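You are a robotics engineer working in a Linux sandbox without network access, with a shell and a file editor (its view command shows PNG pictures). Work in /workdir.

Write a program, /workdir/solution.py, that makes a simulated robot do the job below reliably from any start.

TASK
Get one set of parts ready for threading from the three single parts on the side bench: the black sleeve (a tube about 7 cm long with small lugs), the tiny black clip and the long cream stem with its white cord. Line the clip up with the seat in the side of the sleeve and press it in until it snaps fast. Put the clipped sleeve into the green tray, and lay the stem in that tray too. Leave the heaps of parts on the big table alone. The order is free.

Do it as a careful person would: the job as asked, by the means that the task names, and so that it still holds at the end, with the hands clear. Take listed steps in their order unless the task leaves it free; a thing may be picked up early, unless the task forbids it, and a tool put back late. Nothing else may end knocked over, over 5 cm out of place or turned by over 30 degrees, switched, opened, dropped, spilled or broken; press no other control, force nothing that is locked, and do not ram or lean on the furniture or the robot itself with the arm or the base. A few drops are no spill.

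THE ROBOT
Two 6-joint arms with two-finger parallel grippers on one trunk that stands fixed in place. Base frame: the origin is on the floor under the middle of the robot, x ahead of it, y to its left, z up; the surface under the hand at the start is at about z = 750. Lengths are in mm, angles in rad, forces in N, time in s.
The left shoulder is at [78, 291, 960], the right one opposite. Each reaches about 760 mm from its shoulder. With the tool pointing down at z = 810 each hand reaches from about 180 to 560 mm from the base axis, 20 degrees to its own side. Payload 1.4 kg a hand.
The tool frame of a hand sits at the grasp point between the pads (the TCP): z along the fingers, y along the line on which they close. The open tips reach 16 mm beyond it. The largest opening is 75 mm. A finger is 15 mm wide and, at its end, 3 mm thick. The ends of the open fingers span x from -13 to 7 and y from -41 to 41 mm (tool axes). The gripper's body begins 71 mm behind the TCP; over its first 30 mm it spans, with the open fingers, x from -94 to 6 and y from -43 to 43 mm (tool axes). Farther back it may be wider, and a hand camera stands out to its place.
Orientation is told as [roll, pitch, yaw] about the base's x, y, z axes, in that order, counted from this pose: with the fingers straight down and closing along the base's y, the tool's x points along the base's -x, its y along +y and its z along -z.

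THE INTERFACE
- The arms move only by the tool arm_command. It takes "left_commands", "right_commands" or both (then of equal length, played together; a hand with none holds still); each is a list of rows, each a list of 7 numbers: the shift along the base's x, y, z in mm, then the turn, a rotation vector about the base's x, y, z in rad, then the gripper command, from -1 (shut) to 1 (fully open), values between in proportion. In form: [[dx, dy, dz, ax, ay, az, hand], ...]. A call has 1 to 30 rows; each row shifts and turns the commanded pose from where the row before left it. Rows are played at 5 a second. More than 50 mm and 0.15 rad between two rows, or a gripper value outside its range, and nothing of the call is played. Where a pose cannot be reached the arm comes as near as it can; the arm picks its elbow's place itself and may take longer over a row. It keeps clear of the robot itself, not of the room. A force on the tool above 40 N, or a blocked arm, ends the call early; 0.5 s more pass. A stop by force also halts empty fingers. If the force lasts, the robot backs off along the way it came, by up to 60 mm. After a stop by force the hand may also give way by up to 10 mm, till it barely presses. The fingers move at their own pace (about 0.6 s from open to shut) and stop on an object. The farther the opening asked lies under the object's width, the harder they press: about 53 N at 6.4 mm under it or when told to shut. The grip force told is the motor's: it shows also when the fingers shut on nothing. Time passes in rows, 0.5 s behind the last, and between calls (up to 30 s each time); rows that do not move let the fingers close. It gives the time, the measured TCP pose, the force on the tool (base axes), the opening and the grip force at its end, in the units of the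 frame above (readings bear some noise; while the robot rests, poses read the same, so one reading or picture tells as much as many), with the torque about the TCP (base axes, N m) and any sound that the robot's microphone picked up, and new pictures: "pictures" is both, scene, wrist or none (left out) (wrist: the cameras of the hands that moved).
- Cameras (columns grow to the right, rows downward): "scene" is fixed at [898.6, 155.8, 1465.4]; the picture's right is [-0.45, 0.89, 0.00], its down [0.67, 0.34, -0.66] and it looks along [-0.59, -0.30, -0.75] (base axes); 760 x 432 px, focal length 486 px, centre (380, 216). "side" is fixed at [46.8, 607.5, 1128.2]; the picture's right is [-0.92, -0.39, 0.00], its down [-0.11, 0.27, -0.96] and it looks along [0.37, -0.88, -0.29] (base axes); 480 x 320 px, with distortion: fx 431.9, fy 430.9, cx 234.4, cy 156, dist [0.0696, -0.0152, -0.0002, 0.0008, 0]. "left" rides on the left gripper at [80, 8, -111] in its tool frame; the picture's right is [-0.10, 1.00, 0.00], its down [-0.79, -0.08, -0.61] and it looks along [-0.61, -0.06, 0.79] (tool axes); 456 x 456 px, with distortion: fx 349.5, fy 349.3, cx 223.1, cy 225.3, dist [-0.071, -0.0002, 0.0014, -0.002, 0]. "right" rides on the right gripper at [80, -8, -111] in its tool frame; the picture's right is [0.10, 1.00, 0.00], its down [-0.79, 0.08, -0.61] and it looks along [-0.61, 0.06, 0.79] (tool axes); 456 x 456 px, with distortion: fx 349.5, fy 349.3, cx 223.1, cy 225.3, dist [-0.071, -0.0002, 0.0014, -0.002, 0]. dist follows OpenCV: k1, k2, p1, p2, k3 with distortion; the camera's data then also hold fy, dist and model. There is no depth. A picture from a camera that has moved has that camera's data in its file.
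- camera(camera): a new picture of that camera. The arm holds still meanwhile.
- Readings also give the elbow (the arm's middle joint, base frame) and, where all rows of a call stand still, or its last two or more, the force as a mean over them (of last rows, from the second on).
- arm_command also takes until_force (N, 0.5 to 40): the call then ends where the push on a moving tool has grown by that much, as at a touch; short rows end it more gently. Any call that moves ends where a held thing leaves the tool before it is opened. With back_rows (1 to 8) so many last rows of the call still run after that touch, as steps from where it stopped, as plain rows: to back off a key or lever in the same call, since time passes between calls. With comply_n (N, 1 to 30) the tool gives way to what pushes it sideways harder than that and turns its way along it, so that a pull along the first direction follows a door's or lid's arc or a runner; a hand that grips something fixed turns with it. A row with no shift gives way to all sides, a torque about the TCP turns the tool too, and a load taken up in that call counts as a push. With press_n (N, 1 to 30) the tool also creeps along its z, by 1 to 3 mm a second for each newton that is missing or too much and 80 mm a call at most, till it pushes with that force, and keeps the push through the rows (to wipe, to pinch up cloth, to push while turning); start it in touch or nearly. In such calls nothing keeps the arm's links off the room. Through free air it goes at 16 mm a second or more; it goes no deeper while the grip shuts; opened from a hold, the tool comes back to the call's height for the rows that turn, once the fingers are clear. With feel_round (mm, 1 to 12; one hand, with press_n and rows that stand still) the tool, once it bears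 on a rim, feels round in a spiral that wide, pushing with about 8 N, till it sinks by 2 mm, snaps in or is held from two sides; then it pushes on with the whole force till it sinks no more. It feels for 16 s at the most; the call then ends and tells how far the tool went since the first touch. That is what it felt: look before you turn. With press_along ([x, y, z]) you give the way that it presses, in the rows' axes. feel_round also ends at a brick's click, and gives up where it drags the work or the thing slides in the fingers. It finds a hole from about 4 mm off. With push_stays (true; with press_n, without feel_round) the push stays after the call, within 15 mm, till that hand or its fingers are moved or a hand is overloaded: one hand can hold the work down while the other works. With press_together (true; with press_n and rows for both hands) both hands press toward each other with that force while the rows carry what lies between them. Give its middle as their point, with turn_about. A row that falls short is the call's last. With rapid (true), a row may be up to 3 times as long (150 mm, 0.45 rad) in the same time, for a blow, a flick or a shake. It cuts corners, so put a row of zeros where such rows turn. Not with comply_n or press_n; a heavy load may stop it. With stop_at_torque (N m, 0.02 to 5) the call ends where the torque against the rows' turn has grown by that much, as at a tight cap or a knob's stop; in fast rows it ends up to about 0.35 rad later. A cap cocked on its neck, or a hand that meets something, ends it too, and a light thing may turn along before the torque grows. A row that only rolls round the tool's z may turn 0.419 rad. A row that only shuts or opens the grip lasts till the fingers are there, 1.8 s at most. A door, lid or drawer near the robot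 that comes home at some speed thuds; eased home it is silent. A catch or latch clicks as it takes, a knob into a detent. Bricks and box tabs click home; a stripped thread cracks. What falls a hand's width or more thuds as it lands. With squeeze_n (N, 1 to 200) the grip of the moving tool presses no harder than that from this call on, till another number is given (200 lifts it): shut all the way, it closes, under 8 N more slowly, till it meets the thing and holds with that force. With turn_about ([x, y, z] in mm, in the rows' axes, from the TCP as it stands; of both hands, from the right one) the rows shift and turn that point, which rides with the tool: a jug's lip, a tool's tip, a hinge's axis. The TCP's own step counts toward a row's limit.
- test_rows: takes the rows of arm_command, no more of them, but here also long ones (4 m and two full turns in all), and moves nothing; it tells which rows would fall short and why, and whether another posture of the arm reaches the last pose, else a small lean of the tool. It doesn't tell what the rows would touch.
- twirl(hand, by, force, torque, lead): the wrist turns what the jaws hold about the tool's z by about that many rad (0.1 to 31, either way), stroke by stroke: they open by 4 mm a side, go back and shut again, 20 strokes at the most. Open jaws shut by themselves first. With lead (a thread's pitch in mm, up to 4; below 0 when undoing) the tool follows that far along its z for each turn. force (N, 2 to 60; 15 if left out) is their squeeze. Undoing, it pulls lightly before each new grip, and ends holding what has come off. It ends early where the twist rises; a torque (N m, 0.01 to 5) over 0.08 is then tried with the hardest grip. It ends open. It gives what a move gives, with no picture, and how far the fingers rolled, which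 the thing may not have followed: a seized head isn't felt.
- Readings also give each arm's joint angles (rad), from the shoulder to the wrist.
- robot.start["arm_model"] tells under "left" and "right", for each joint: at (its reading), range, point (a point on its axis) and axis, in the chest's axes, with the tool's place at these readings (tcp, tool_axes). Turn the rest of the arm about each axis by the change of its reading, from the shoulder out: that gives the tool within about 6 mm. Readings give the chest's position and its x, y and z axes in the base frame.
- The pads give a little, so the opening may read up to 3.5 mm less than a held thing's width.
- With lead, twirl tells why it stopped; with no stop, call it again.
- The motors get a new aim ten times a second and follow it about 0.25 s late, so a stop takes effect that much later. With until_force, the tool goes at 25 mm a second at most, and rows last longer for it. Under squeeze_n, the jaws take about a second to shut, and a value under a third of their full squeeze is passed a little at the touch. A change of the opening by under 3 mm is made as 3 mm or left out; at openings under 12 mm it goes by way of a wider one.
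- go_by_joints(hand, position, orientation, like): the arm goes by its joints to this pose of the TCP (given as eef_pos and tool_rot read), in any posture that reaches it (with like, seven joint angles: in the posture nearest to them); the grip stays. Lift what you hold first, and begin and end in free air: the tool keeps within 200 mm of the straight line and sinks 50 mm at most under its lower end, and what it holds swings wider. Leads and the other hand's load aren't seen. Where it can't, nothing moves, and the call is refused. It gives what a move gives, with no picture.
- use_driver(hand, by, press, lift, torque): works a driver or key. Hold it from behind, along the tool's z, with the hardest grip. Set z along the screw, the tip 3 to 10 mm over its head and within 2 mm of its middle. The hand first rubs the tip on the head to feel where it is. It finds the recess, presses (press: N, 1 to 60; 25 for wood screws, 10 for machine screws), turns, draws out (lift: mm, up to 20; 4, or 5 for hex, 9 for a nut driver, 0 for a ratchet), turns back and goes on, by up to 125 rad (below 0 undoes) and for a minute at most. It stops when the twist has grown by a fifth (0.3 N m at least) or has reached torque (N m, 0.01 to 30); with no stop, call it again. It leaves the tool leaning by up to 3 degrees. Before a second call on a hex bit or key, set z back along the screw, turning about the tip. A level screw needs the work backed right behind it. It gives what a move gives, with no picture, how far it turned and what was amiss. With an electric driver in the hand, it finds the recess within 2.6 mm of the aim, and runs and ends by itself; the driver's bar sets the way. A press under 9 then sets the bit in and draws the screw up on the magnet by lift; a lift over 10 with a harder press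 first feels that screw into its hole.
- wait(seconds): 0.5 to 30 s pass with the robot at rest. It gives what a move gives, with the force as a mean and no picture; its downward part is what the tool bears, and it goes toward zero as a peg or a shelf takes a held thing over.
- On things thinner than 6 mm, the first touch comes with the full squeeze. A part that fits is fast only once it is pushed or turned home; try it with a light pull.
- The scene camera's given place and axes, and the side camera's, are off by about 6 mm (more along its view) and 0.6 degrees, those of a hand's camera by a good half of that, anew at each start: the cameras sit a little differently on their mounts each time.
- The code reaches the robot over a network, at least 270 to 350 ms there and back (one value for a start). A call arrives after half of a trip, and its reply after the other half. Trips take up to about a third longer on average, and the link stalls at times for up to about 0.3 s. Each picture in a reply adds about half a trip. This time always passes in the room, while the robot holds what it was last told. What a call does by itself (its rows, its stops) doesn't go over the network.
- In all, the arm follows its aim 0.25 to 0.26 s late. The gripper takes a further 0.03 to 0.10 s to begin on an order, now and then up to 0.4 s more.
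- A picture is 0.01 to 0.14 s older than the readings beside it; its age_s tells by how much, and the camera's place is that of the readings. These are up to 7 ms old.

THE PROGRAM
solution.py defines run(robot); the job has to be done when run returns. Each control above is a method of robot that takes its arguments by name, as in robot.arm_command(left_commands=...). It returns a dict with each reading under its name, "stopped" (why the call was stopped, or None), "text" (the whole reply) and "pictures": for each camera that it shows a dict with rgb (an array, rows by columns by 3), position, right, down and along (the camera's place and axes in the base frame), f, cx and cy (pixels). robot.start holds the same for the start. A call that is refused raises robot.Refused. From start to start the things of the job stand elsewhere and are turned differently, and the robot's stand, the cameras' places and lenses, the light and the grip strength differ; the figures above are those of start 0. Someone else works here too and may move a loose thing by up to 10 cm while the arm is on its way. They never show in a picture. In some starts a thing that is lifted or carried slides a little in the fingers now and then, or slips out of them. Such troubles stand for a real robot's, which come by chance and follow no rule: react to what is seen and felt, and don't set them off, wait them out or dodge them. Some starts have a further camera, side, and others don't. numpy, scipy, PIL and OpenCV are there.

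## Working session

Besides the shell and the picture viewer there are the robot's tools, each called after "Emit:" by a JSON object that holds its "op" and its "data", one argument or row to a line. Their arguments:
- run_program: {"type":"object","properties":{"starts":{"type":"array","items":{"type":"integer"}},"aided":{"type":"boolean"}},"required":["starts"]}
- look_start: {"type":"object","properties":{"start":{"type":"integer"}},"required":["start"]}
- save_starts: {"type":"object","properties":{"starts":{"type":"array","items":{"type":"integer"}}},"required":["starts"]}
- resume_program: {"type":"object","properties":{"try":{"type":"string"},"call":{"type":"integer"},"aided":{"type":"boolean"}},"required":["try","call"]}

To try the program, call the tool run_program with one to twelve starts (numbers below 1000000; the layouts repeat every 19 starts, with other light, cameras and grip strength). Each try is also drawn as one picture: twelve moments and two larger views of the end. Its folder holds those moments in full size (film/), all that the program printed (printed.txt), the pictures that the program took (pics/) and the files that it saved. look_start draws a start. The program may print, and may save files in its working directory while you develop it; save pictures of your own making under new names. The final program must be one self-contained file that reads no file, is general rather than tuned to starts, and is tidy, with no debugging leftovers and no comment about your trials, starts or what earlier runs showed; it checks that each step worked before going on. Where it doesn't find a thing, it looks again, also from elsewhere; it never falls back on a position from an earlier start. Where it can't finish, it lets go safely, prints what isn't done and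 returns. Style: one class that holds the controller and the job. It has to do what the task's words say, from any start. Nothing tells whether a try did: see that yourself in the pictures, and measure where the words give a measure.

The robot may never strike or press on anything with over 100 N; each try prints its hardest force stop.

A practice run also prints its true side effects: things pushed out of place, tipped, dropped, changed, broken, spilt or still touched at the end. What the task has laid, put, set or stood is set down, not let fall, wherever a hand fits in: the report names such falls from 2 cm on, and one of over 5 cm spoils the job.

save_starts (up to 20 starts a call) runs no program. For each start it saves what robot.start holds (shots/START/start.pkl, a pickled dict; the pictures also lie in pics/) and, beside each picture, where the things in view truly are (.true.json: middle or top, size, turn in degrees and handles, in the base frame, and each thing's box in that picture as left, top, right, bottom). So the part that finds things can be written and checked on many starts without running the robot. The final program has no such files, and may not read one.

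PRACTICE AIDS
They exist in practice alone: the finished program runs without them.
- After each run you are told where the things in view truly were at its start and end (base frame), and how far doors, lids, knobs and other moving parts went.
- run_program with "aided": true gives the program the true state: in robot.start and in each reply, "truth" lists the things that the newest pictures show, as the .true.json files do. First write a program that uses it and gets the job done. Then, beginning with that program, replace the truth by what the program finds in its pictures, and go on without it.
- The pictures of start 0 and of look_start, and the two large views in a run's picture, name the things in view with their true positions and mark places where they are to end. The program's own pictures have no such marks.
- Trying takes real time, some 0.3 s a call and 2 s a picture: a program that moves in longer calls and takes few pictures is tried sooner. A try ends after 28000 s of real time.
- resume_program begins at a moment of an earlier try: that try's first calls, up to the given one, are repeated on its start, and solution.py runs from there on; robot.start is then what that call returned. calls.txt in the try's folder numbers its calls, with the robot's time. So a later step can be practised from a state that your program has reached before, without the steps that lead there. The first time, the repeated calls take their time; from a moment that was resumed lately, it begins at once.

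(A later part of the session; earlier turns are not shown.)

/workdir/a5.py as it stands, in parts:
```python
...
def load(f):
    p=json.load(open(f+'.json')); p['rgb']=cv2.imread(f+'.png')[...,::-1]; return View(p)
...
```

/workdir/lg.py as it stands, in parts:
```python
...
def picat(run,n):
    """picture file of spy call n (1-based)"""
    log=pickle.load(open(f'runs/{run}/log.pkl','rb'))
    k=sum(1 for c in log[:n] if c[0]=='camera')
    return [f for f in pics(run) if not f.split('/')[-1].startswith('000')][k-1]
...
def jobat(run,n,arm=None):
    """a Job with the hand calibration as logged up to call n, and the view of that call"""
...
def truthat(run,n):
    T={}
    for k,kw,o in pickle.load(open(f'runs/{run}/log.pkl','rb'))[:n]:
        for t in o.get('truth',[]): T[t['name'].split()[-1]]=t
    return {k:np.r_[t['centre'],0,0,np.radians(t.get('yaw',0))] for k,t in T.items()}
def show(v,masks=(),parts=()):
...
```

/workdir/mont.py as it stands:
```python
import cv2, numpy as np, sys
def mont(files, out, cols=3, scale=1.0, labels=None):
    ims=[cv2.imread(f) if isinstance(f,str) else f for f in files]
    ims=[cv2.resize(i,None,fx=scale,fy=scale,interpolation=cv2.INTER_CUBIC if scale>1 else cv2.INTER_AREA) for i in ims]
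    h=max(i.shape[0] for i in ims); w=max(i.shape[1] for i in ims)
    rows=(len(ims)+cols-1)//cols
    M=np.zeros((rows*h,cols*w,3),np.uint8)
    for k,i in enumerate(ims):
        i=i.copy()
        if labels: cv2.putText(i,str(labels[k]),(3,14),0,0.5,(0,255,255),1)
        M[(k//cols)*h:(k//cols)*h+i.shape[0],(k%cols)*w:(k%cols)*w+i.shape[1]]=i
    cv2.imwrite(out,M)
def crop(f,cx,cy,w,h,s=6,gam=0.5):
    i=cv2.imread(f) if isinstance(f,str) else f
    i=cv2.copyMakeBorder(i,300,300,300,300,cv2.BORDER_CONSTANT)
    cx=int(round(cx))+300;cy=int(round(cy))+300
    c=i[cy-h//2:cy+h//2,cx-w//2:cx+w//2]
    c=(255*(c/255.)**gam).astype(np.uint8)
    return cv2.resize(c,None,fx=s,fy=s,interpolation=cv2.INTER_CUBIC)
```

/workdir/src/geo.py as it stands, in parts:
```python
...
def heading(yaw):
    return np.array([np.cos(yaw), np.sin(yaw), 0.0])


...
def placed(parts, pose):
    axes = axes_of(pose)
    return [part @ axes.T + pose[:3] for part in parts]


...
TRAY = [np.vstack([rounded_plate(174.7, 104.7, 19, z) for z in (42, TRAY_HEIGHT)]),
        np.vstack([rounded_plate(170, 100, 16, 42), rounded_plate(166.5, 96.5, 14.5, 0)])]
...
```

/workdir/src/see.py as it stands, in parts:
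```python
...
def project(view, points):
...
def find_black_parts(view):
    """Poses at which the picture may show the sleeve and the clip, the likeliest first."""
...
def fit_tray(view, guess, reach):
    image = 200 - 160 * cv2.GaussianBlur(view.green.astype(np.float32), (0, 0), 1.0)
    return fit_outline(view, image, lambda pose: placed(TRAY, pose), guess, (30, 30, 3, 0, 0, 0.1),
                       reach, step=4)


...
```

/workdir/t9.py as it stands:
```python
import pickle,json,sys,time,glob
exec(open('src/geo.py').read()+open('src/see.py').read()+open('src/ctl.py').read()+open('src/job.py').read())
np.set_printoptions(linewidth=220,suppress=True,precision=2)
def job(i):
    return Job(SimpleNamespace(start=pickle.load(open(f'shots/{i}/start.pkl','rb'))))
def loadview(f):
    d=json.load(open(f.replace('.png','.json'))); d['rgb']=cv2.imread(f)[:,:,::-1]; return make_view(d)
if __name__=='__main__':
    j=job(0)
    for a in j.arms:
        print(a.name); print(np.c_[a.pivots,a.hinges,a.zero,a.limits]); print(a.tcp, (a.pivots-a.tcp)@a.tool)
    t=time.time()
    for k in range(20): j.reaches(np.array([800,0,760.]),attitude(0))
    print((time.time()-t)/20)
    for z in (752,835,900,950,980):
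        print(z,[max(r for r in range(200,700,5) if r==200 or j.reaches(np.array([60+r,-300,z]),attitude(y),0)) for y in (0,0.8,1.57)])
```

View /workdir/v/a.png

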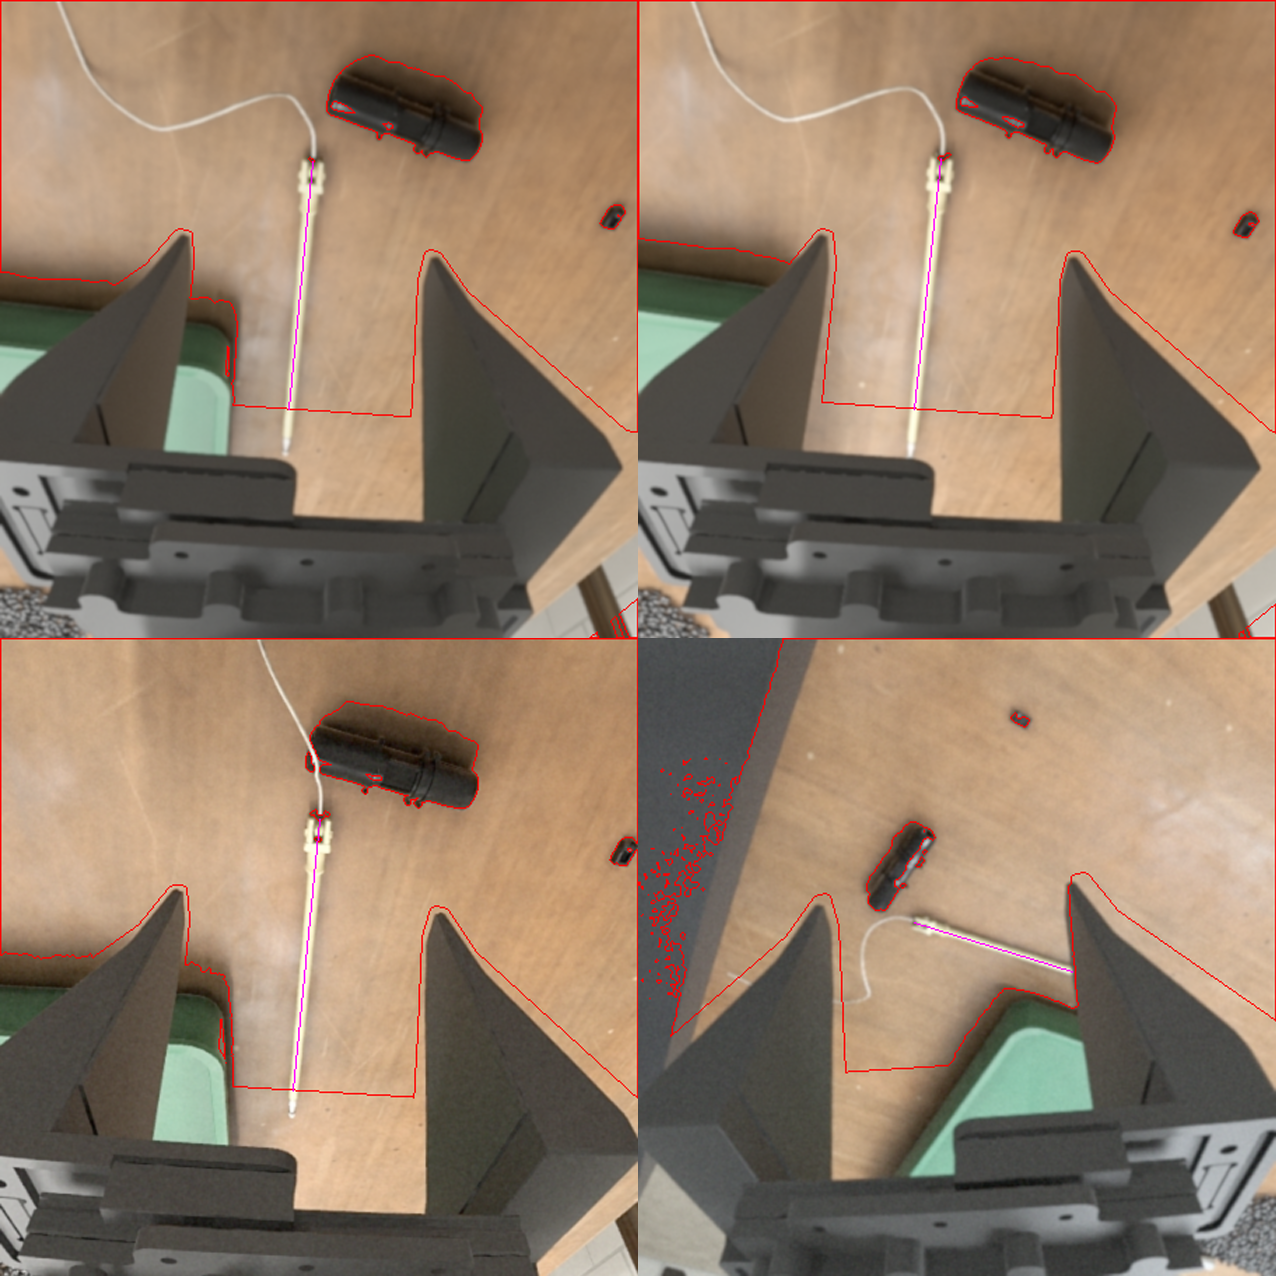

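View /workdir/runs/041_start16/film.png

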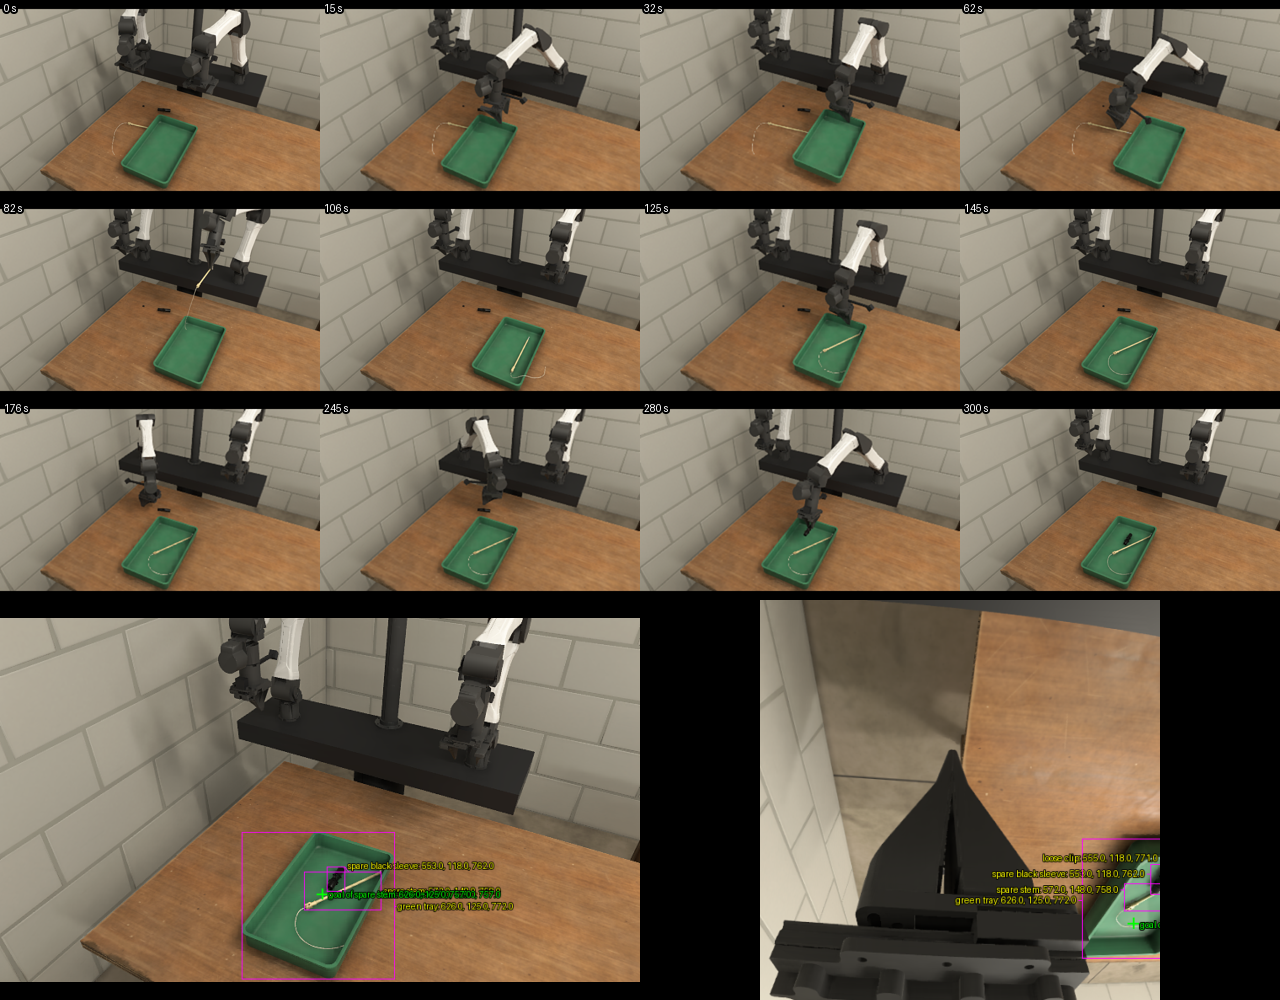

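```bash
cd /workdir && cat > q2.py <<'E'
from lg import *
import sys
run=sys.argv[1]; a,b=int(sys.argv[2]),int(sys.argv[3])
log=pickle.load(open(f'runs/{run}/log.pkl','rb'))
ims=[];L=[]
for n in range(a,b+1):
    if log[n-1][0]=='camera':
        im=cv2.imread(picat(run,n)); ims.append(im); L.append(f'{n} {log[n-1][1]["camera"]}')
mont(ims,'v/a.png',int(sys.argv[4]) if len(sys.argv)>4 else 3,float(sys.argv[5]) if len(sys.argv)>5 else 0.7,L)
E
python3 q2.py 041_start16 50 95 3 0.7; python3 - <<'E'
import pickle
log=pickle.load(open('/workdir/runs/041_start16/log.pkl','rb'))
for n,(k,kw,o) in enumerate(log[48:95],49):
    T={t['name'].split()[-1]:t for t in o.get('truth',[])}
    print(n,k,o.get('clock'),o.get('left_eef_pos'),o.get('left_finger_gap'),[(x,T[x]['centre'],T[x].get('yaw'),T[x].get('tilt')) for x in('stem','tray') if x in T])
E
```

```text
49 arm_command 72.2 [511.0, 52.3, 774.8] 4.6 [('stem', [524.0, -11.0, 755.0], 100.0, 90), ('tray', [563.0, 241.0, 772.0], 91.0, 0)]
50 arm_command 74.1 [510.8, 53.1, 794.1] 4.6 [('stem', [524.0, -11.0, 773.0], 100.0, 90), ('tray', [563.0, 241.0, 772.0], 91.0, 0)]
51 arm_command 75.3 [509.9, 52.2, 821.4] 4.6 [('stem', [524.0, -9.0, 800.0], 101.0, 90), ('tray', [563.0, 241.0, 772.0], 91.0, 0)]
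52 arm_command 77.6 [512.0, 50.5, 963.2] 4.6 [('stem', [526.0, -13.0, 944.0], 100.0, 88), ('tray', [563.0, 241.0, 772.0], 91.0, 0)]
53 arm_command 82.0 [306.4, 199.3, 1052.4] 4.6 [('stem', [377.0, 207.0, 1033.0], -179.0, 89), ('tray', [563.0, 241.0, 772.0], 91.0, 0)]
54 camera None None None [('stem', [377.0, 207.0, 1033.0], -179.0, 89), ('tray', [563.0, 241.0, 772.0], 91.0, 0)]
55 arm_command 85.7 [405.3, 249.7, 916.4] 4.6 [('stem', [475.0, 254.0, 898.0], -178.0, 89), ('tray', [563.0, 241.0, 772.0], 91.0, 0)]
56 arm_command 88.8 [471.5, 280.1, 813.2] 4.6 [('stem', [542.0, 283.0, 794.0], -178.0, 90), ('tray', [563.0, 241.0, 772.0], 91.0, 0)]
57 arm_command 90.2 [481.8, 279.1, 792.6] 4.6 [('stem', [553.0, 282.0, 774.0], -179.0, 90), ('tray', [563.0, 241.0, 772.0], 91.0, 0)]
58 arm_command 91.6 [484.9, 281.0, 777.0] 4.6 [('stem', [556.0, 284.0, 759.0], -178.0, 90), ('tray', [563.0, 241.0, 772.0], 91.0, 0)]
59 arm_command 93.6 [494.9, 280.7, 775.7] 4.6 [('stem', [567.0, 283.0, 760.0], -178.0, 90), ('tray', [573.0, 240.0, 772.0], 91.0, 0)]
60 arm_command 94.9 [496.0, 280.6, 777.9] 4.6 [('stem', [568.0, 283.0, 760.0], -179.0, 90), ('tray', [573.0, 240.0, 772.0], 91.0, 0)]
61 arm_command 96.8 [496.1, 280.9, 777.4] 25.6 [('stem', [567.0, 282.0, 759.0], -179.0, 90), ('tray', [573.0, 240.0, 772.0], 91.0, 0)]
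62 arm_command 98.6 [496.5, 279.9, 806.5] 25.6 [('stem', [567.0, 282.0, 759.0], -179.0, 90), ('tray', [573.0, 240.0, 772.0], 91.0, 0)]
63 arm_command 99.6 [489.4, 280.0, 826.1] 25.6 [('stem', [567.0, 282.0, 759.0], -179.0, 90), ('tray', [573.0, 240.0, 772.0], 91.0, 0)]
64 arm_command 101.4 [488.4, 279.8, 826.1] 49.8 [('stem', [567.0, 282.0, 759.0], -179.0, 90), ('tray', [573.0, 240.0, 772.0], 91.0, 0)]
65 camera None None None [('stem', [567.0, 282.0, 759.0], -179.0, 90), ('tray', [573.0, 240.0, 772.0], 91.0, 0)]
66 arm_command 103.0 [487.7, 279.4, 844.1] 49.8 [('stem', [567.0, 282.0, 759.0], -179.0, 90), ('tray', [573.0, 240.0, 772.0], 91.0, 0)]
67 arm_command 105.6 [210.8, 300.5, 958.6] 49.8 [('stem', [567.0, 282.0, 759.0], -179.0, 90), ('tray', [573.0, 240.0, 772.0], 91.0, 0)]
68 camera None None None [('stem', [567.0, 282.0, 759.0], -179.0, 90), ('tray', [573.0, 240.0, 772.0], 91.0, 0)]
69 arm_command 110.1 [410.0, 261.5, 849.2] 49.8 [('stem', [567.0, 282.0, 759.0], -179.0, 90), ('tray', [573.0, 240.0, 772.0], 91.0, 0)]
70 arm_command 111.9 [410.0, 261.2, 849.3] 74.8 [('stem', [567.0, 282.0, 759.0], -179.0, 90), ('tray', [573.0, 240.0, 772.0], 91.0, 0)]
71 camera None None None [('stem', [567.0, 282.0, 759.0], -179.0, 90), ('tray', [573.0, 240.0, 772.0], 91.0, 0)]
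72 camera None None None [('stem', [567.0, 282.0, 759.0], -179.0, 90), ('tray', [573.0, 240.0, 772.0], 91.0, 0)]
73 arm_command 114.8 [410.5, 260.8, 849.5] 44.7 [('stem', [567.0, 282.0, 759.0], -179.0, 90), ('tray', [573.0, 240.0, 772.0], 91.0, 0)]
74 arm_command 116.2 [407.3, 250.3, 824.5] 44.7 [('stem', [567.0, 282.0, 759.0], -179.0, 90), ('tray', [573.0, 240.0, 772.0], 91.0, 0)]
75 arm_command 117.2 [401.7, 251.7, 820.8] 44.7 [('stem', [567.0, 282.0, 759.0], -179.0, 90), ('tray', [573.0, 240.0, 772.0], 91.0, 0)]
76 arm_command 118.9 [402.4, 252.9, 786.1] 44.7 [('stem', [567.0, 282.0, 759.0], -179.0, 90), ('tray', [573.0, 240.0, 772.0], 91.0, 0)]
77 arm_command 120.9 [401.9, 253.5, 785.5] 2.7 [('stem', [561.0, 260.0, 780.0], 168.0, 55), ('tray', [572.0, 240.0, 772.0], 91.0, 0)]
78 arm_command 122.6 [395.4, 255.3, 796.5] 2.7 [('stem', [511.0, 268.0, 765.0], 148.0, 1), ('tray', [565.0, 242.0, 778.0], 91.0, 2)]
79 arm_command 124.0 [393.7, 255.3, 805.3] 2.7 [('stem', [507.0, 268.0, 772.0], 148.0, 2), ('tray', [562.0, 242.0, 784.0], 91.0, 3)]
80 arm_command 125.2 [396.7, 254.4, 807.0] 2.7 [('stem', [511.0, 267.0, 774.0], 148.0, 2), ('tray', [565.0, 241.0, 787.0], 91.0, 2)]
81 arm_command 126.2 [400.2, 253.6, 807.8] 2.7 [('stem', [515.0, 266.0, 776.0], 148.0, 1), ('tray', [569.0, 241.0, 790.0], 91.0, 1)]
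82 arm_command 129.7 [460.4, 135.1, 815.1] 2.7 [('stem', [577.0, 154.0, 787.0], 149.0, 1), ('tray', [631.0, 130.0, 803.0], 92.0, 1)]
83 arm_command 131.1 [454.4, 134.3, 805.4] 2.7 [('stem', [571.0, 153.0, 776.0], 149.0, 0), ('tray', [625.0, 129.0, 790.0], 92.0, 0)]
84 arm_command 132.1 [452.5, 135.1, 800.4] 2.7 [('stem', [569.0, 154.0, 770.0], 149.0, 1), ('tray', [623.0, 130.0, 784.0], 92.0, 1)]
85 arm_command 134.0 [455.2, 134.0, 786.0] 2.7 [('stem', [572.0, 153.0, 758.0], 149.0, 0), ('tray', [626.0, 129.0, 773.0], 92.0, 0)]
86 arm_command 135.2 [455.4, 134.4, 786.4] 2.7 [('stem', [572.0, 153.0, 758.0], 149.0, 0), ('tray', [626.0, 129.0, 773.0], 92.0, 0)]
87 arm_command 137.0 [460.2, 133.6, 786.8] 44.9 [('stem', [572.0, 153.0, 758.0], 149.0, 0), ('tray', [626.0, 129.0, 772.0], 92.0, 0)]
88 arm_command 138.8 [460.8, 133.9, 809.5] 44.9 [('stem', [572.0, 153.0, 758.0], 149.0, 0), ('tray', [626.0, 129.0, 772.0], 92.0, 0)]
89 arm_command 139.9 [454.2, 136.2, 831.5] 44.9 [('stem', [572.0, 153.0, 758.0], 149.0, 0), ('tray', [626.0, 129.0, 772.0], 92.0, 0)]
90 arm_command 140.9 [453.6, 136.4, 844.8] 44.9 [('stem', [572.0, 153.0, 758.0], 149.0, 0), ('tray', [626.0, 129.0, 772.0], 92.0, 0)]
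91 arm_command 144.3 [211.7, 297.5, 959.9] 44.9 [('stem', [572.0, 153.0, 758.0], 149.0, 0), ('tray', [626.0, 129.0, 772.0], 92.0, 0)]
92 camera None None None [('stem', [572.0, 153.0, 758.0], 149.0, 0), ('tray', [626.0, 129.0, 772.0], 92.0, 0)]
93 camera None None None [('stem', [572.0, 153.0, 758.0], 149.0, 0), ('tray', [626.0, 129.0, 772.0], 92.0, 0)]
94 camera None None None [('stem', [572.0, 153.0, 758.0], 149.0, 0), ('tray', [626.0, 129.0, 772.0], 92.0, 0)]
95 arm_command 150.0 [211.5, 297.4, 959.7] 44.9 [('stem', [572.0, 153.0, 758.0], 149.0, 0), ('tray', [626.0, 129.0, 772.0], 92.0, 0)]
```

View /workdir/v/a.png

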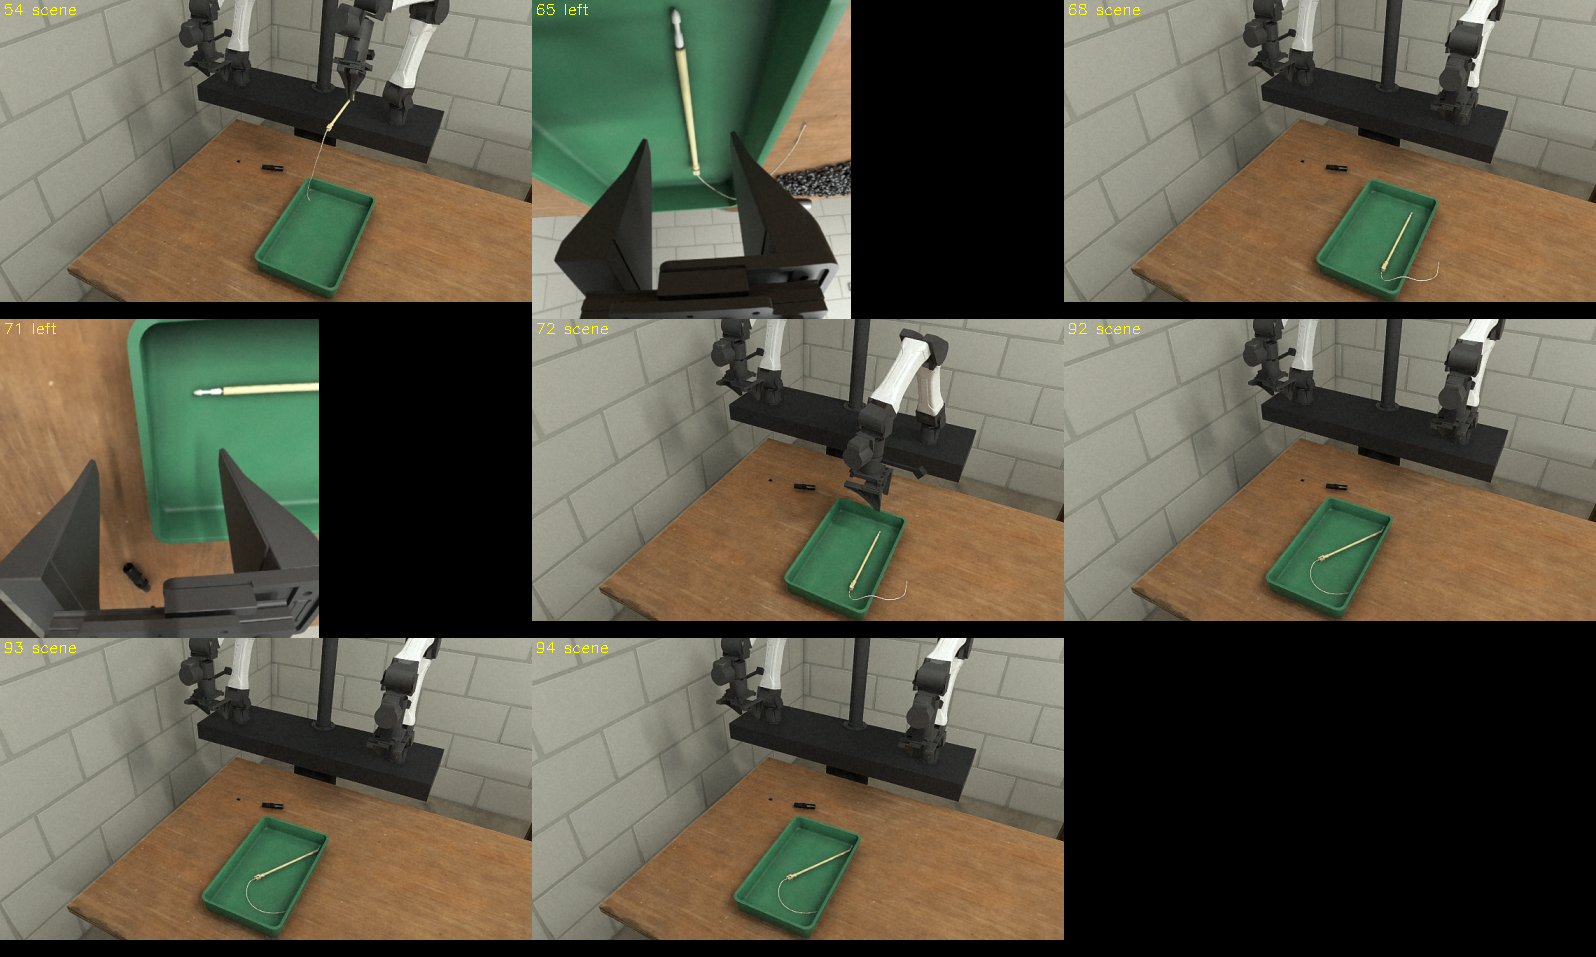

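```bash
cd /workdir && grep -n -B12 -A3 "SETBACK" runs/041_start100/more.txt | cut -c1-200 | head -70; echo; grep -B8 -A3 -m1 SETBACK runs/041_start5/more.txt | cut -c1-200; echo;  grep -B4 -A8 -m1 SETBACK runs/041_start12/more.txt | cut -c1-200; echo; tail -32 runs/041_start101/more.txt | cut -c1-200
```

```text
14-[63] r search tray 0 [ 561.7 -249.2  749.9    0.     0.     1.6]
15-[63] r left the tray is not back in its place the clip is not fast in the sleeve the sleeve is not in the tray
16-[68] r tray [ 0.  98.5 24.   0.   0. ] [11. -0.  0.  0.  0. -0.] 0.92 [-43.2  75.1   0.    0.    0.   -0. ]
17-[73] r clasp tray 2.6 [ 474.6 -250.3  773.5]
18-[87] r search tray 0 [ 519.4 -177.4  748.8    0.     0.     1.6]
19-[87] r left the clip is not fast in the sleeve the sleeve is not in the tray
20-[88] r search sleeve 0 [387.9 148.2 758.4   0.    0.    2.1]
21-[89] r search clip 0 [285.9  -9.7 752.5   0.    0.   -3. ]
22-[95] l hand [[-0.22  0.21  1.56] [-0.19  0.71  0.96] [-0.16  0.61  2.09]] [-0.38  0.39  1.54] [-1.65 -1.76 -3.47] 0.94
23-[97] l recognise sleeve [393.5 139.1 761.5] [  0.    0.  296.5] 1.77
24-[103] l hand [[ 0.43 -0.01  1.03] [-0.14 -0.13 -1.6 ] [ 0.35  0.26 -0.13]] [-0.29  0.58  1.31] [0.35 0.4  0.32] 0.95
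25-[105] l recognise clip [287.6 -10.  752.5] [  0.    0.  -79.5] 0.13
26:[105] SETBACK the clip is not where it seemed to be
27-[109] r search tray 0 [ 519.6 -177.4  749.5    0.     0.     1.6]
28-[109] r left the clip is not fast in the sleeve the sleeve is not in the tray
29-[110] r search sleeve 0 [387.8 148.  758.4   0.    0.    2.1]
30-[111] r search clip 0 [ 175.5 -129.1  752.5    0.     0.     2.8]
31-[118] l hand [[-0.18 -0.24  0.78] [-0.38 -0.14 -0.37] [-0.15 -0.08  1.07]] [-0.44  0.35  1.8 ] [ 0.    0.01 -0.27] 0.94
32-[120] l recognise sleeve [393.9 139.1 761.5] [ -0.3   0.  296.9] 1.79
33-  [121] left hand out of reach, approached as far as the arm can: row 9 (row 9: the arm would meet the robot's body; short by 19.0 mm and 0.017 rad)
34:[121] SETBACK the left arm stopped: out of reach
35-[125] r search tray 0 [ 519.8 -178.2  749.4    0.     0.     1.6]
36-[125] r left the clip is not fast in the sleeve the sleeve is not in the tray
37-[126] r search sleeve 0 [387.9 147.6 758.4   0.    0.    2.1]
38-[127] r search clip 0 [ 176.9 -121.4  752.5    0.     0.     2.9]
39-[130] l recognise sleeve [393.8 138.6 761.5] [ -0.3   0.  296.6] 1.78
40-  [131] left hand out of reach, approached as far as the arm can: row 9 (row 9: the arm would meet the robot's body; short by 20.0 mm and 0.017 rad)
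41:[131] SETBACK the left arm stopped: out of reach
42-[135] r search tray 0 [ 519.8 -178.3  749.8    0.     0.     1.6]
43-[135] r left the clip is not fast in the sleeve the sleeve is not in the tray
44-[136] r search sleeve 0 [387.9 147.5 758.4   0.    0.    2.1]
45-[137] r search clip 0 [ 182.2 -124.   752.5    0.     0.     3. ]
46-[140] l recognise sleeve [394.1 139.3 761.6] [ -0.2   0.  296.8] 1.78
47-  [141] left hand out of reach, approached as far as the arm can: row 9 (row 9: the arm would meet the robot's body; short by 15.0 mm and 0.017 rad)
48:[141] SETBACK the left arm stopped: out of reach
49-[145] r search tray 0 [ 519.8 -178.4  749.9    0.     0.     1.6]
50-[145] r left the clip is not fast in the sleeve the sleeve is not in the tray
51-[146] r search sleeve 0 [388.  147.3 758.4   0.    0.    2.1]

  [169] heard: snap
[169] l push 12 [-0.6  0.2 -2.5] [-2.   1.1 14.3]
[172] l after press | true [ 2.2 -0.   9. ] dy180 t0,0 S394,142
[175] r search tray 0 [ 522.5 -189.7  750.     0.     0.     1.6]
[175] r left the sleeve is not in the tray
[176] r search sleeve 0 [384.2 132.2 758.4   0.    0.    2.1]
[183] r hand [[-0.2   0.02  0.35] [-0.56 -0.38  0.91] [ 0.18 -0.29 -1.01]] [ 1.22  1.79 -3.5 ] [-0.04  0.17 -0.47] 0.93
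[185] r recognise sleeve [397.9 152.8 756.7] [ -0.7   0.  296.5] 1.16
[185] SETBACK the sleeve is out of reach
[189] r search tray 0 [ 522.6 -189.5  750.1    0.     0.     1.6]
[189] r left the sleeve is not in the tray
[190] r search sleeve 0 [384.4 132.2 758.4   0.    0.    2.1]

[70] r search tray 0 [ 563.3 -175.5  749.6    0.     0.     1.6]
[70] r left the tray is not back in its place the clip is not fast in the sleeve the sleeve is not in the tray
[78] r hand [[ 1.86  2.06 -0.99] [ 2.04 -2.06 -1.27] [-0.04 -0.85 -1.96]] [ 1.31 -1.39 -2.44] [0.03 1.47 1.74] 0.93
[81] r tray [ 0.  98.5 24.   0.2  0. ] [-12.  -38.4  -0.5   0.    0.   -0. ] 0.29 [ 24.6 103.7   0.    0.    0.    0. ]
[81] SETBACK the hand does not see the tray's wall
[85] r search tray 0 [ 563.2 -175.5  750.     0.     0.     1.6]
[85] r left the tray is not back in its place the clip is not fast in the sleeve the sleeve is not in the tray
[89] r tray [ 0.  98.5 24.   0.2  0. ] [-12.2 -13.2   0.    0.    0.   -0. ] 0.99 [ 24.6 103.8   0.    0.    0.    0. ]
[94] r clasp tray 2.8 [ 455.3 -173.4  772.3]
[108] r search tray 0 [590.3 -74.1 751.1   0.    0.    1.6]
[108] r left the clip is not fast in the sleeve the sleeve is not in the tray
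[109] r search sleeve 0 [434.4 152.  758.4   0.    0.   -3. ]
[110] r search clip 0 [344.5 172.1 752.5   0.    0.    3. ]

[237] l seat True [-0.2  0.4  0.4] 0.87 [0.4 0.4 0.6] 4.00 -1.00 | true [ 1.   0.1 10. ] dy-2 t2,0 S257,-50
[241] l after open | true [ 1.   0.1 10. ] dy-2 t0,0 S257,-50
[244] l track sleeve [248.3 -70.5 768.1] [-0.7  0.  82.1] 1.25
[244] l seat False [-5.4 -3.1 21.8] 21.81 [2.3 1.2 0.6] 1.50 -1.00 | true [ 1.   0.1 10. ] dy-2 t0,0 S257,-50
[247] l track sleeve [247.9 -70.3 768.5] [ 0.2  0.  81.8] 1.23
[247] l seat False [-1.1 -0.   5.7] 5.66 [0.1 0.2 0.1] 1.70 -1.00 | true [ 1.   0.1 10. ] dy-2 t0,0 S257,-50
[250] l track sleeve [247.9 -70.2 768.5] [ 0.1  0.  81.7] 1.20
[250] l seat True [-0.7  0.5  0.4] 0.69 [0.1 0.2 0.1] 3.20 -1.00 | true [ 2.   0.2 10. ] dy-2 t1,0 S257,-50
[251] l push 6 [-0.4  0.2 -1.3] [ 0.4 -0.7  8.8]
[252] l push 9 [-1.1  0.6 -2. ] [-0.7  2.4 11.2]
  [253] heard: snap
[253] l push 12 [-1.2  0.3 -3.4] [ 0.8 -0.8 15. ]
[256] l after press | true [2.  0.2 9. ] dy-1 t0,0 S257,-50
[259] r search tray 0 [ 518.7 -179.2  749.5    0.     0.     1.6]
[259] r left the stem is not in the tray the sleeve is not in the tray
[260] r search sleeve 0 [256.4 -51.6 758.4   0.    0.    1.5]
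[267] r hand [[-0.56 -1.07 -0.39] [-0.77 -0.52  1.03] [-0.82 -0.61  2.  ]] [-3.97  0.93  4.69] [-0.18  0.33 -0.59] 0.92
[269] r recognise sleeve [247.3 -43.6 761.5] [ 0.1  0.  84.3] 1.62
[269] r sleeve plan [-26.4   0.   -6.    0.    0. ] [ 504.8 -284.2  760.9    0.     0.     6.3]
[273] r track sleeve [247.3 -44.5 762.4] [-0.1  0.  84.3] 1.57
[279] r clasp sleeve 18. [245.6 -72.1 758.1]
[284] SETBACK the tray has been moved
[296] r search tray 0 [ 569.1 -155.3  749.6    0.     0.     1.2]
[296] r left the stem is not in the tray the sleeve is not in the tray
[297] r search sleeve 0 [252.8 -51.5 758.4   0.    0.    1.5]
[300] r recognise sleeve [245.4 -41.4 762.2] [ 0.4  0.  86.9] 1.23
[300] r sleeve plan [-26.4   0.   -6.    0.    0. ] [ 512.8 -245.   760.9    0.     0.     6.7]
[304] r track sleeve [244.3 -42.  763.1] [ 0.7  0.  86.8] 1.17
[310] r clasp sleeve 16.1 [244.5 -65.9 754.5]
[323] r stowed sleeve True
[326] r search tray 0 [ 569.  -155.3  749.8    0.     0.     1.2]
[326] r left the stem is not in the tray
```

View /workdir/runs/041_start101/film.png

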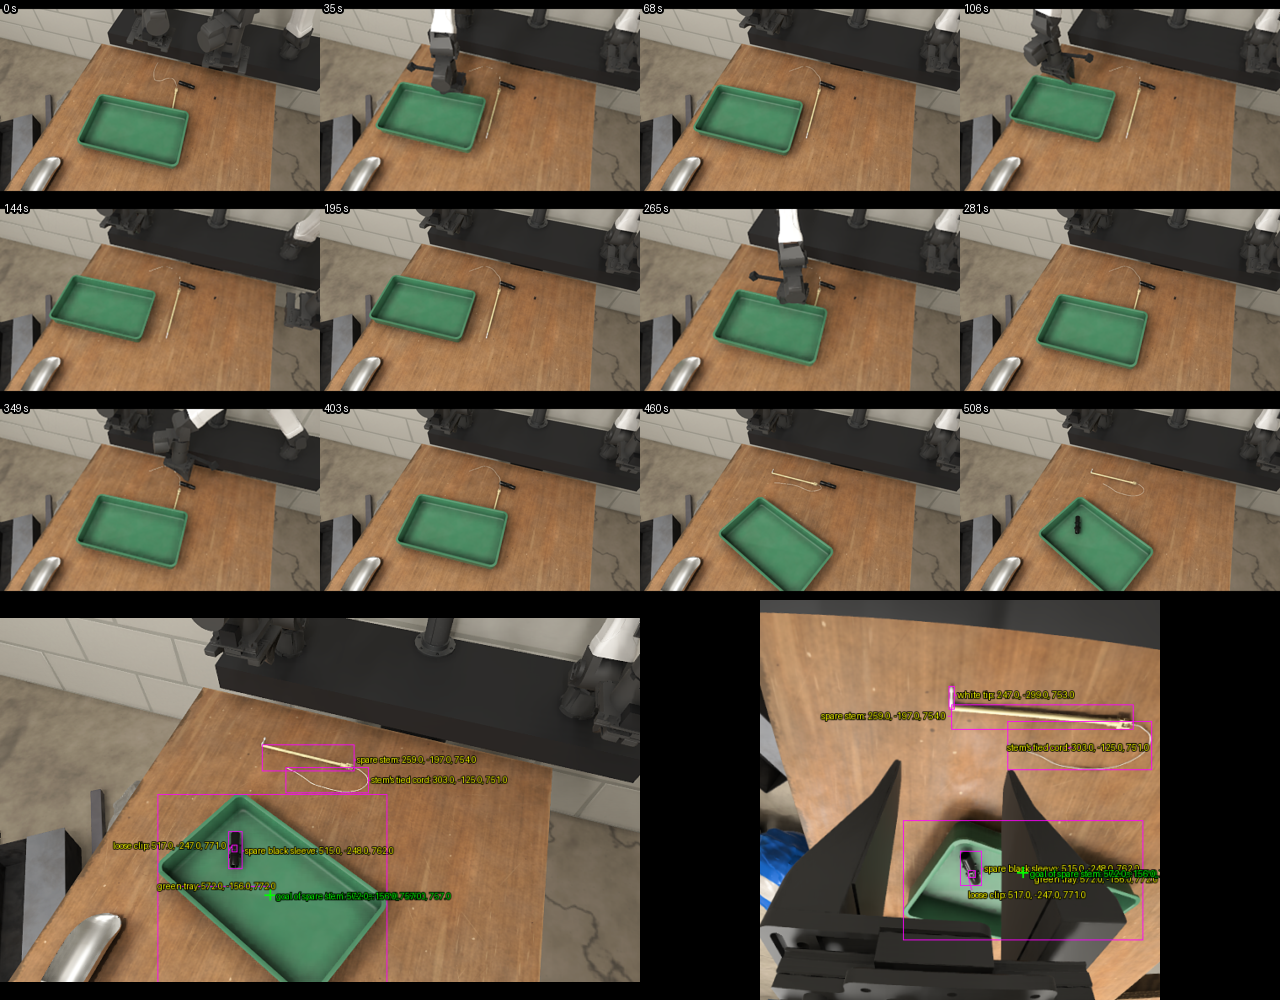

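```bash
cd /workdir && cat > q1.py <<'E'
from lg import *
ims=[]
j,v=jobat('041_start100',89); im=show(v); T=truthat('041_start100',300)
for p in find_black_parts(v)['clip']:
    cv2.circle(im,tuple(project(v,p[:3])[0].round().astype(int).tolist()),9,(0,0,255),1)
cv2.circle(im,tuple(project(v,np.array([280,70,752.]))[0].round().astype(int).tolist()),9,(0,255,0),1)
print(v.eye)
ims.append(im)
j,v=jobat('041_start12',80); g=np.array([563.3,-175.5,750,0,0,1.6]); 
s,sh=fit_tray(v,g,40); print(s,sh); ims.append(show(v,[v.green],[placed(TRAY,g),placed(TRAY,s)]))
j,v=jobat('041_start101',58); g=np.array([501.5,-276.2,750,0,0,1.62]); 
s,sh=fit_tray(v,g,40); print(s,sh); ims.append(show(v,[v.green],[placed(TRAY,g),placed(TRAY,s)]))
j,v=jobat('041_start134',3); ims.append(show(v))
mont(ims,'v/a.png',2,1.0)
E
python3 q1.py; sed -n 51,62p runs/041_start100/more.txt | cut -c1-200
```

```text
[ 307.8  607.9 1618.9]
[ 556.45 -213.63  749.41    0.      0.      1.6 ] 0.17864154279232025
[ 501.22 -228.25  749.7     0.      0.      1.64] 0.7623762488365173
[146] r search sleeve 0 [388.  147.3 758.4   0.    0.    2.1]
[147] r search clip 0 [363.2 130.4 752.5   0.    0.    2.1]
[151] l recognise sleeve [393.7 139.2 761.5] [  0.2   0.  296.8] 1.76
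[154] l recognise clip [280.3  67.1 752.5] [  0.    0.  173.5] 3.30
[158] l recognise clip [280.7  67.3 752.5] [  0.    0.  171.8] 2.47
[161] l track clip [280.6  67.1 752.5] [  0.    0.  178.7] 2.51
[165] l table 754.72
[168] l track clip [277.5  67.9 757.2] [  0.    0.  175.6] 1.54
[168] l pick [-1.4 -0.8 -1.3] [-0.3 -0.4 -2.8]
[171] l track clip [277.5  68.3 757.2] [  0.    0.  178.3] 1.68
[171] l pick [-1.  -0.2  0.4] [-0.2 -0.4  0.2]
[173] l clasp clip 6.2 [279.   67.7 757.1]
```

View /workdir/v/a.png

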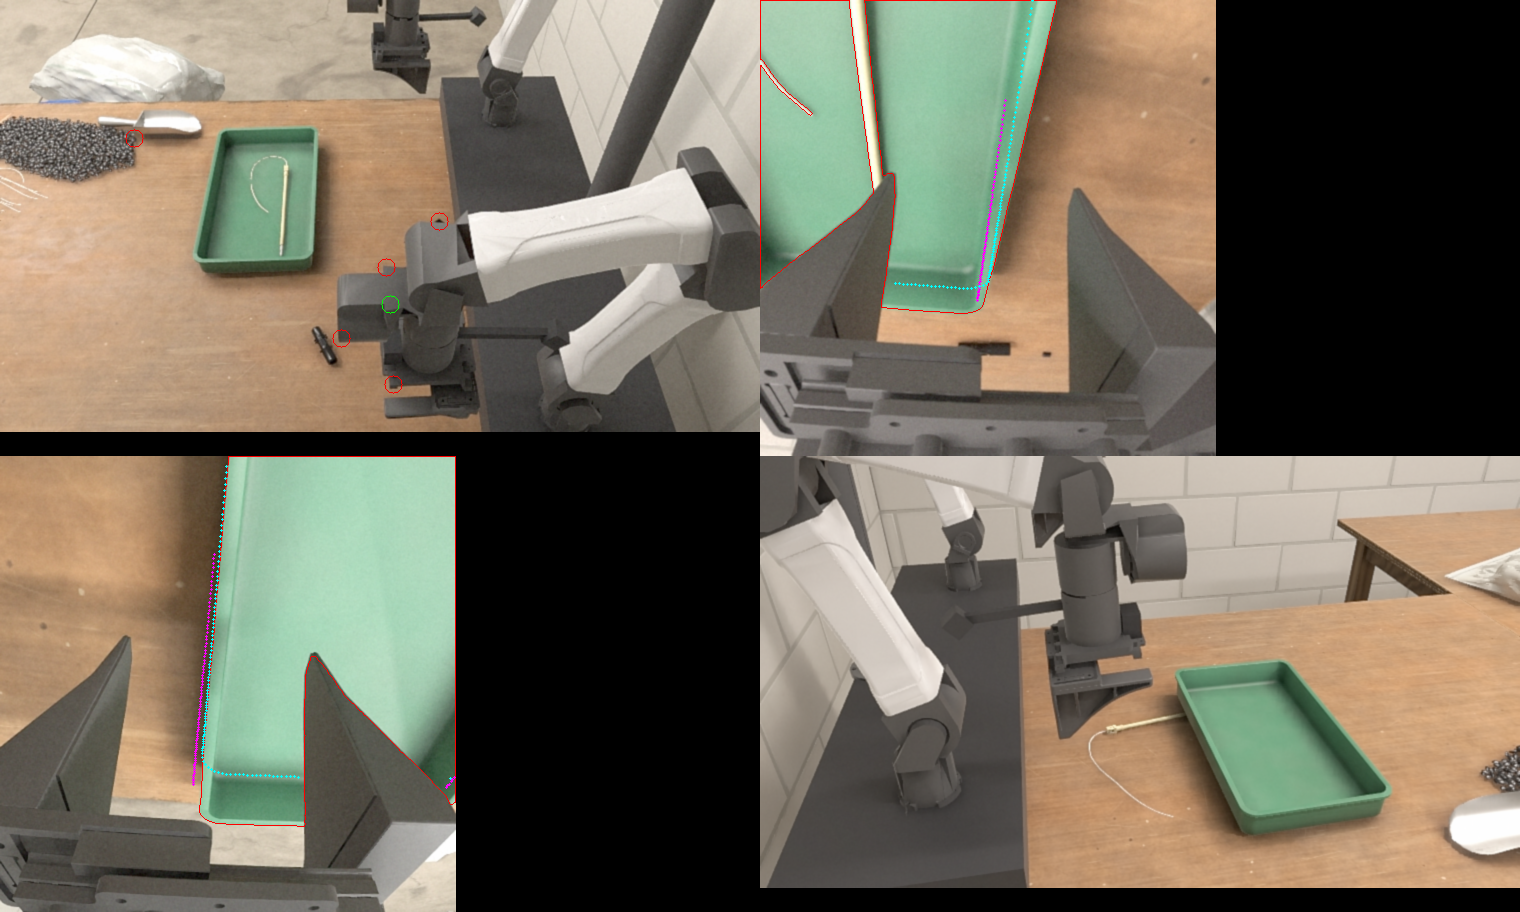

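```bash
cd /workdir && cat > q3.py <<'E'
from lg import *
import re,sys
np.set_printoptions(precision=0,suppress=True)
for d in sorted(glob.glob(f'runs/{sys.argv[1]}_start*')):
    run=d[5:]; L=open(d+'/more.txt').read().split('\n'); S={}
    def vec(l,k=-1): return np.array(re.findall(r'\[([^\[\]]*)\]',l)[1:][k].split(),float)
    for l in L:
        m=re.match(r'\[(\d+)\] (\w) (.*)',l)
        if not m: continue
        n=int(m[1]); t=m[3]
        if t.startswith('search'): S[t.split()[1]]=vec(l); S[t.split()[1]+'o']=t.split()[2]
        elif t.startswith('stem plan'): S['rest']=vec(l)
        elif t.startswith('sleeve plan'): S['rest']=vec(l)
        elif t.startswith('stem ['): S['hstem']=vec(l)
        elif t.startswith('recognise sleeve'): S['hsleeve']=vec(l,0)
        elif t.startswith('stowed'):
            nm=t.split()[1]; T=truthat(run,n); p=T[nm][:3].copy()
            if nm=='stem': p=p-heading(T[nm][5])*102*np.sign(heading(T[nm][5])@heading(S['rest'][5]))
            err=(p-T['tray'][:3]-(S['rest'][:3]-S['tray'][:3]))[:2]; bias=(S['h'+nm][:2]-S[nm][:2])
            print(run[4:],m[2],nm,'view',S[nm+'o'],'err',err,'bias',bias,'corrected',err+bias,'scene tray err',S['tray'][:2]-T['tray'][:2])
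E
python3 q3.py 041
```

```text
start10 r stem view 0 err [-8. -3.] bias [17.  3.] corrected [ 9. -0.] scene tray err [-8.  1.]
start10 r sleeve view 0 err [-3. -2.] bias [2. 8.] corrected [-1.  7.] scene tray err [-8.  1.]
start100 r stem view 0 err [-11.   2.] bias [2. 4.] corrected [-10.   6.] scene tray err [-8.  2.]
start100 l sleeve view 0 err [12. -7.] bias [ 6. -8.] corrected [ 18. -15.] scene tray err [-6. -0.]
start101 r sleeve view 0 err [-1. -2.] bias [-7. 10.] corrected [-8.  8.] scene tray err [-3.  1.]
start12 r stem view 0 err [13. -0.] bias [-4. -5.] corrected [ 9. -6.] scene tray err [12.  2.]
start12 l sleeve view 0 err [28.  2.] bias [-16. -10.] corrected [12. -8.] scene tray err [11.  3.]
start134 r stem view 0 err [17. 17.] bias [ -2. -42.] corrected [ 15. -25.] scene tray err [17. 20.]
start134 r sleeve view 0 err [21. 20.] bias [  0. -30.] corrected [21. -9.] scene tray err [21. 23.]
start143 r stem view 0 err [ 17. -24.] bias [-5. -6.] corrected [ 12. -31.] scene tray err [ 17. -22.]
start143 r sleeve view 1 err [-4. -1.] bias [-6. 20.] corrected [-10.  20.] scene tray err [-5.  1.]
start16 l stem view 0 err [ 4. 12.] bias [-16. -25.] corrected [-12. -12.] scene tray err [ 1. 12.]
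start16 l sleeve view 0 err [ 4. 16.] bias [-18. -28.] corrected [-13. -12.] scene tray err [ 8. 13.]
start17 l stem view 0 err [-3. -5.] bias [17. 11.] corrected [14.  7.] scene tray err [-15.   0.]
start17 l sleeve view 0 err [-13. -12.] bias [12. 17.] corrected [-1.  5.] scene tray err [-12.  -7.]
start3 r stem view 0 err [-11. -13.] bias [27.  7.] corrected [16. -5.] scene tray err [-9. -9.]
start3 l sleeve view 0 err [4. 2.] bias [16. -2.] corrected [21. -0.] scene tray err [-14.  -3.]
start5 r stem view 0 err [ -9. -21.] bias [20. 18.] corrected [11. -3.] scene tray err [ -5. -12.]
start6 r sleeve view 0 err [-6.  7.] bias [-12.  -6.] corrected [-18.   1.] scene tray err [-1.  6.]
start9 r stem view 0 err [-2.  9.] bias [16. -2.] corrected [14.  7.] scene tray err [-10.   0.]
start9 r sleeve view 0 err [-2. 10.] bias [0. 2.] corrected [-2. 12.] scene tray err [-5.  2.]
```

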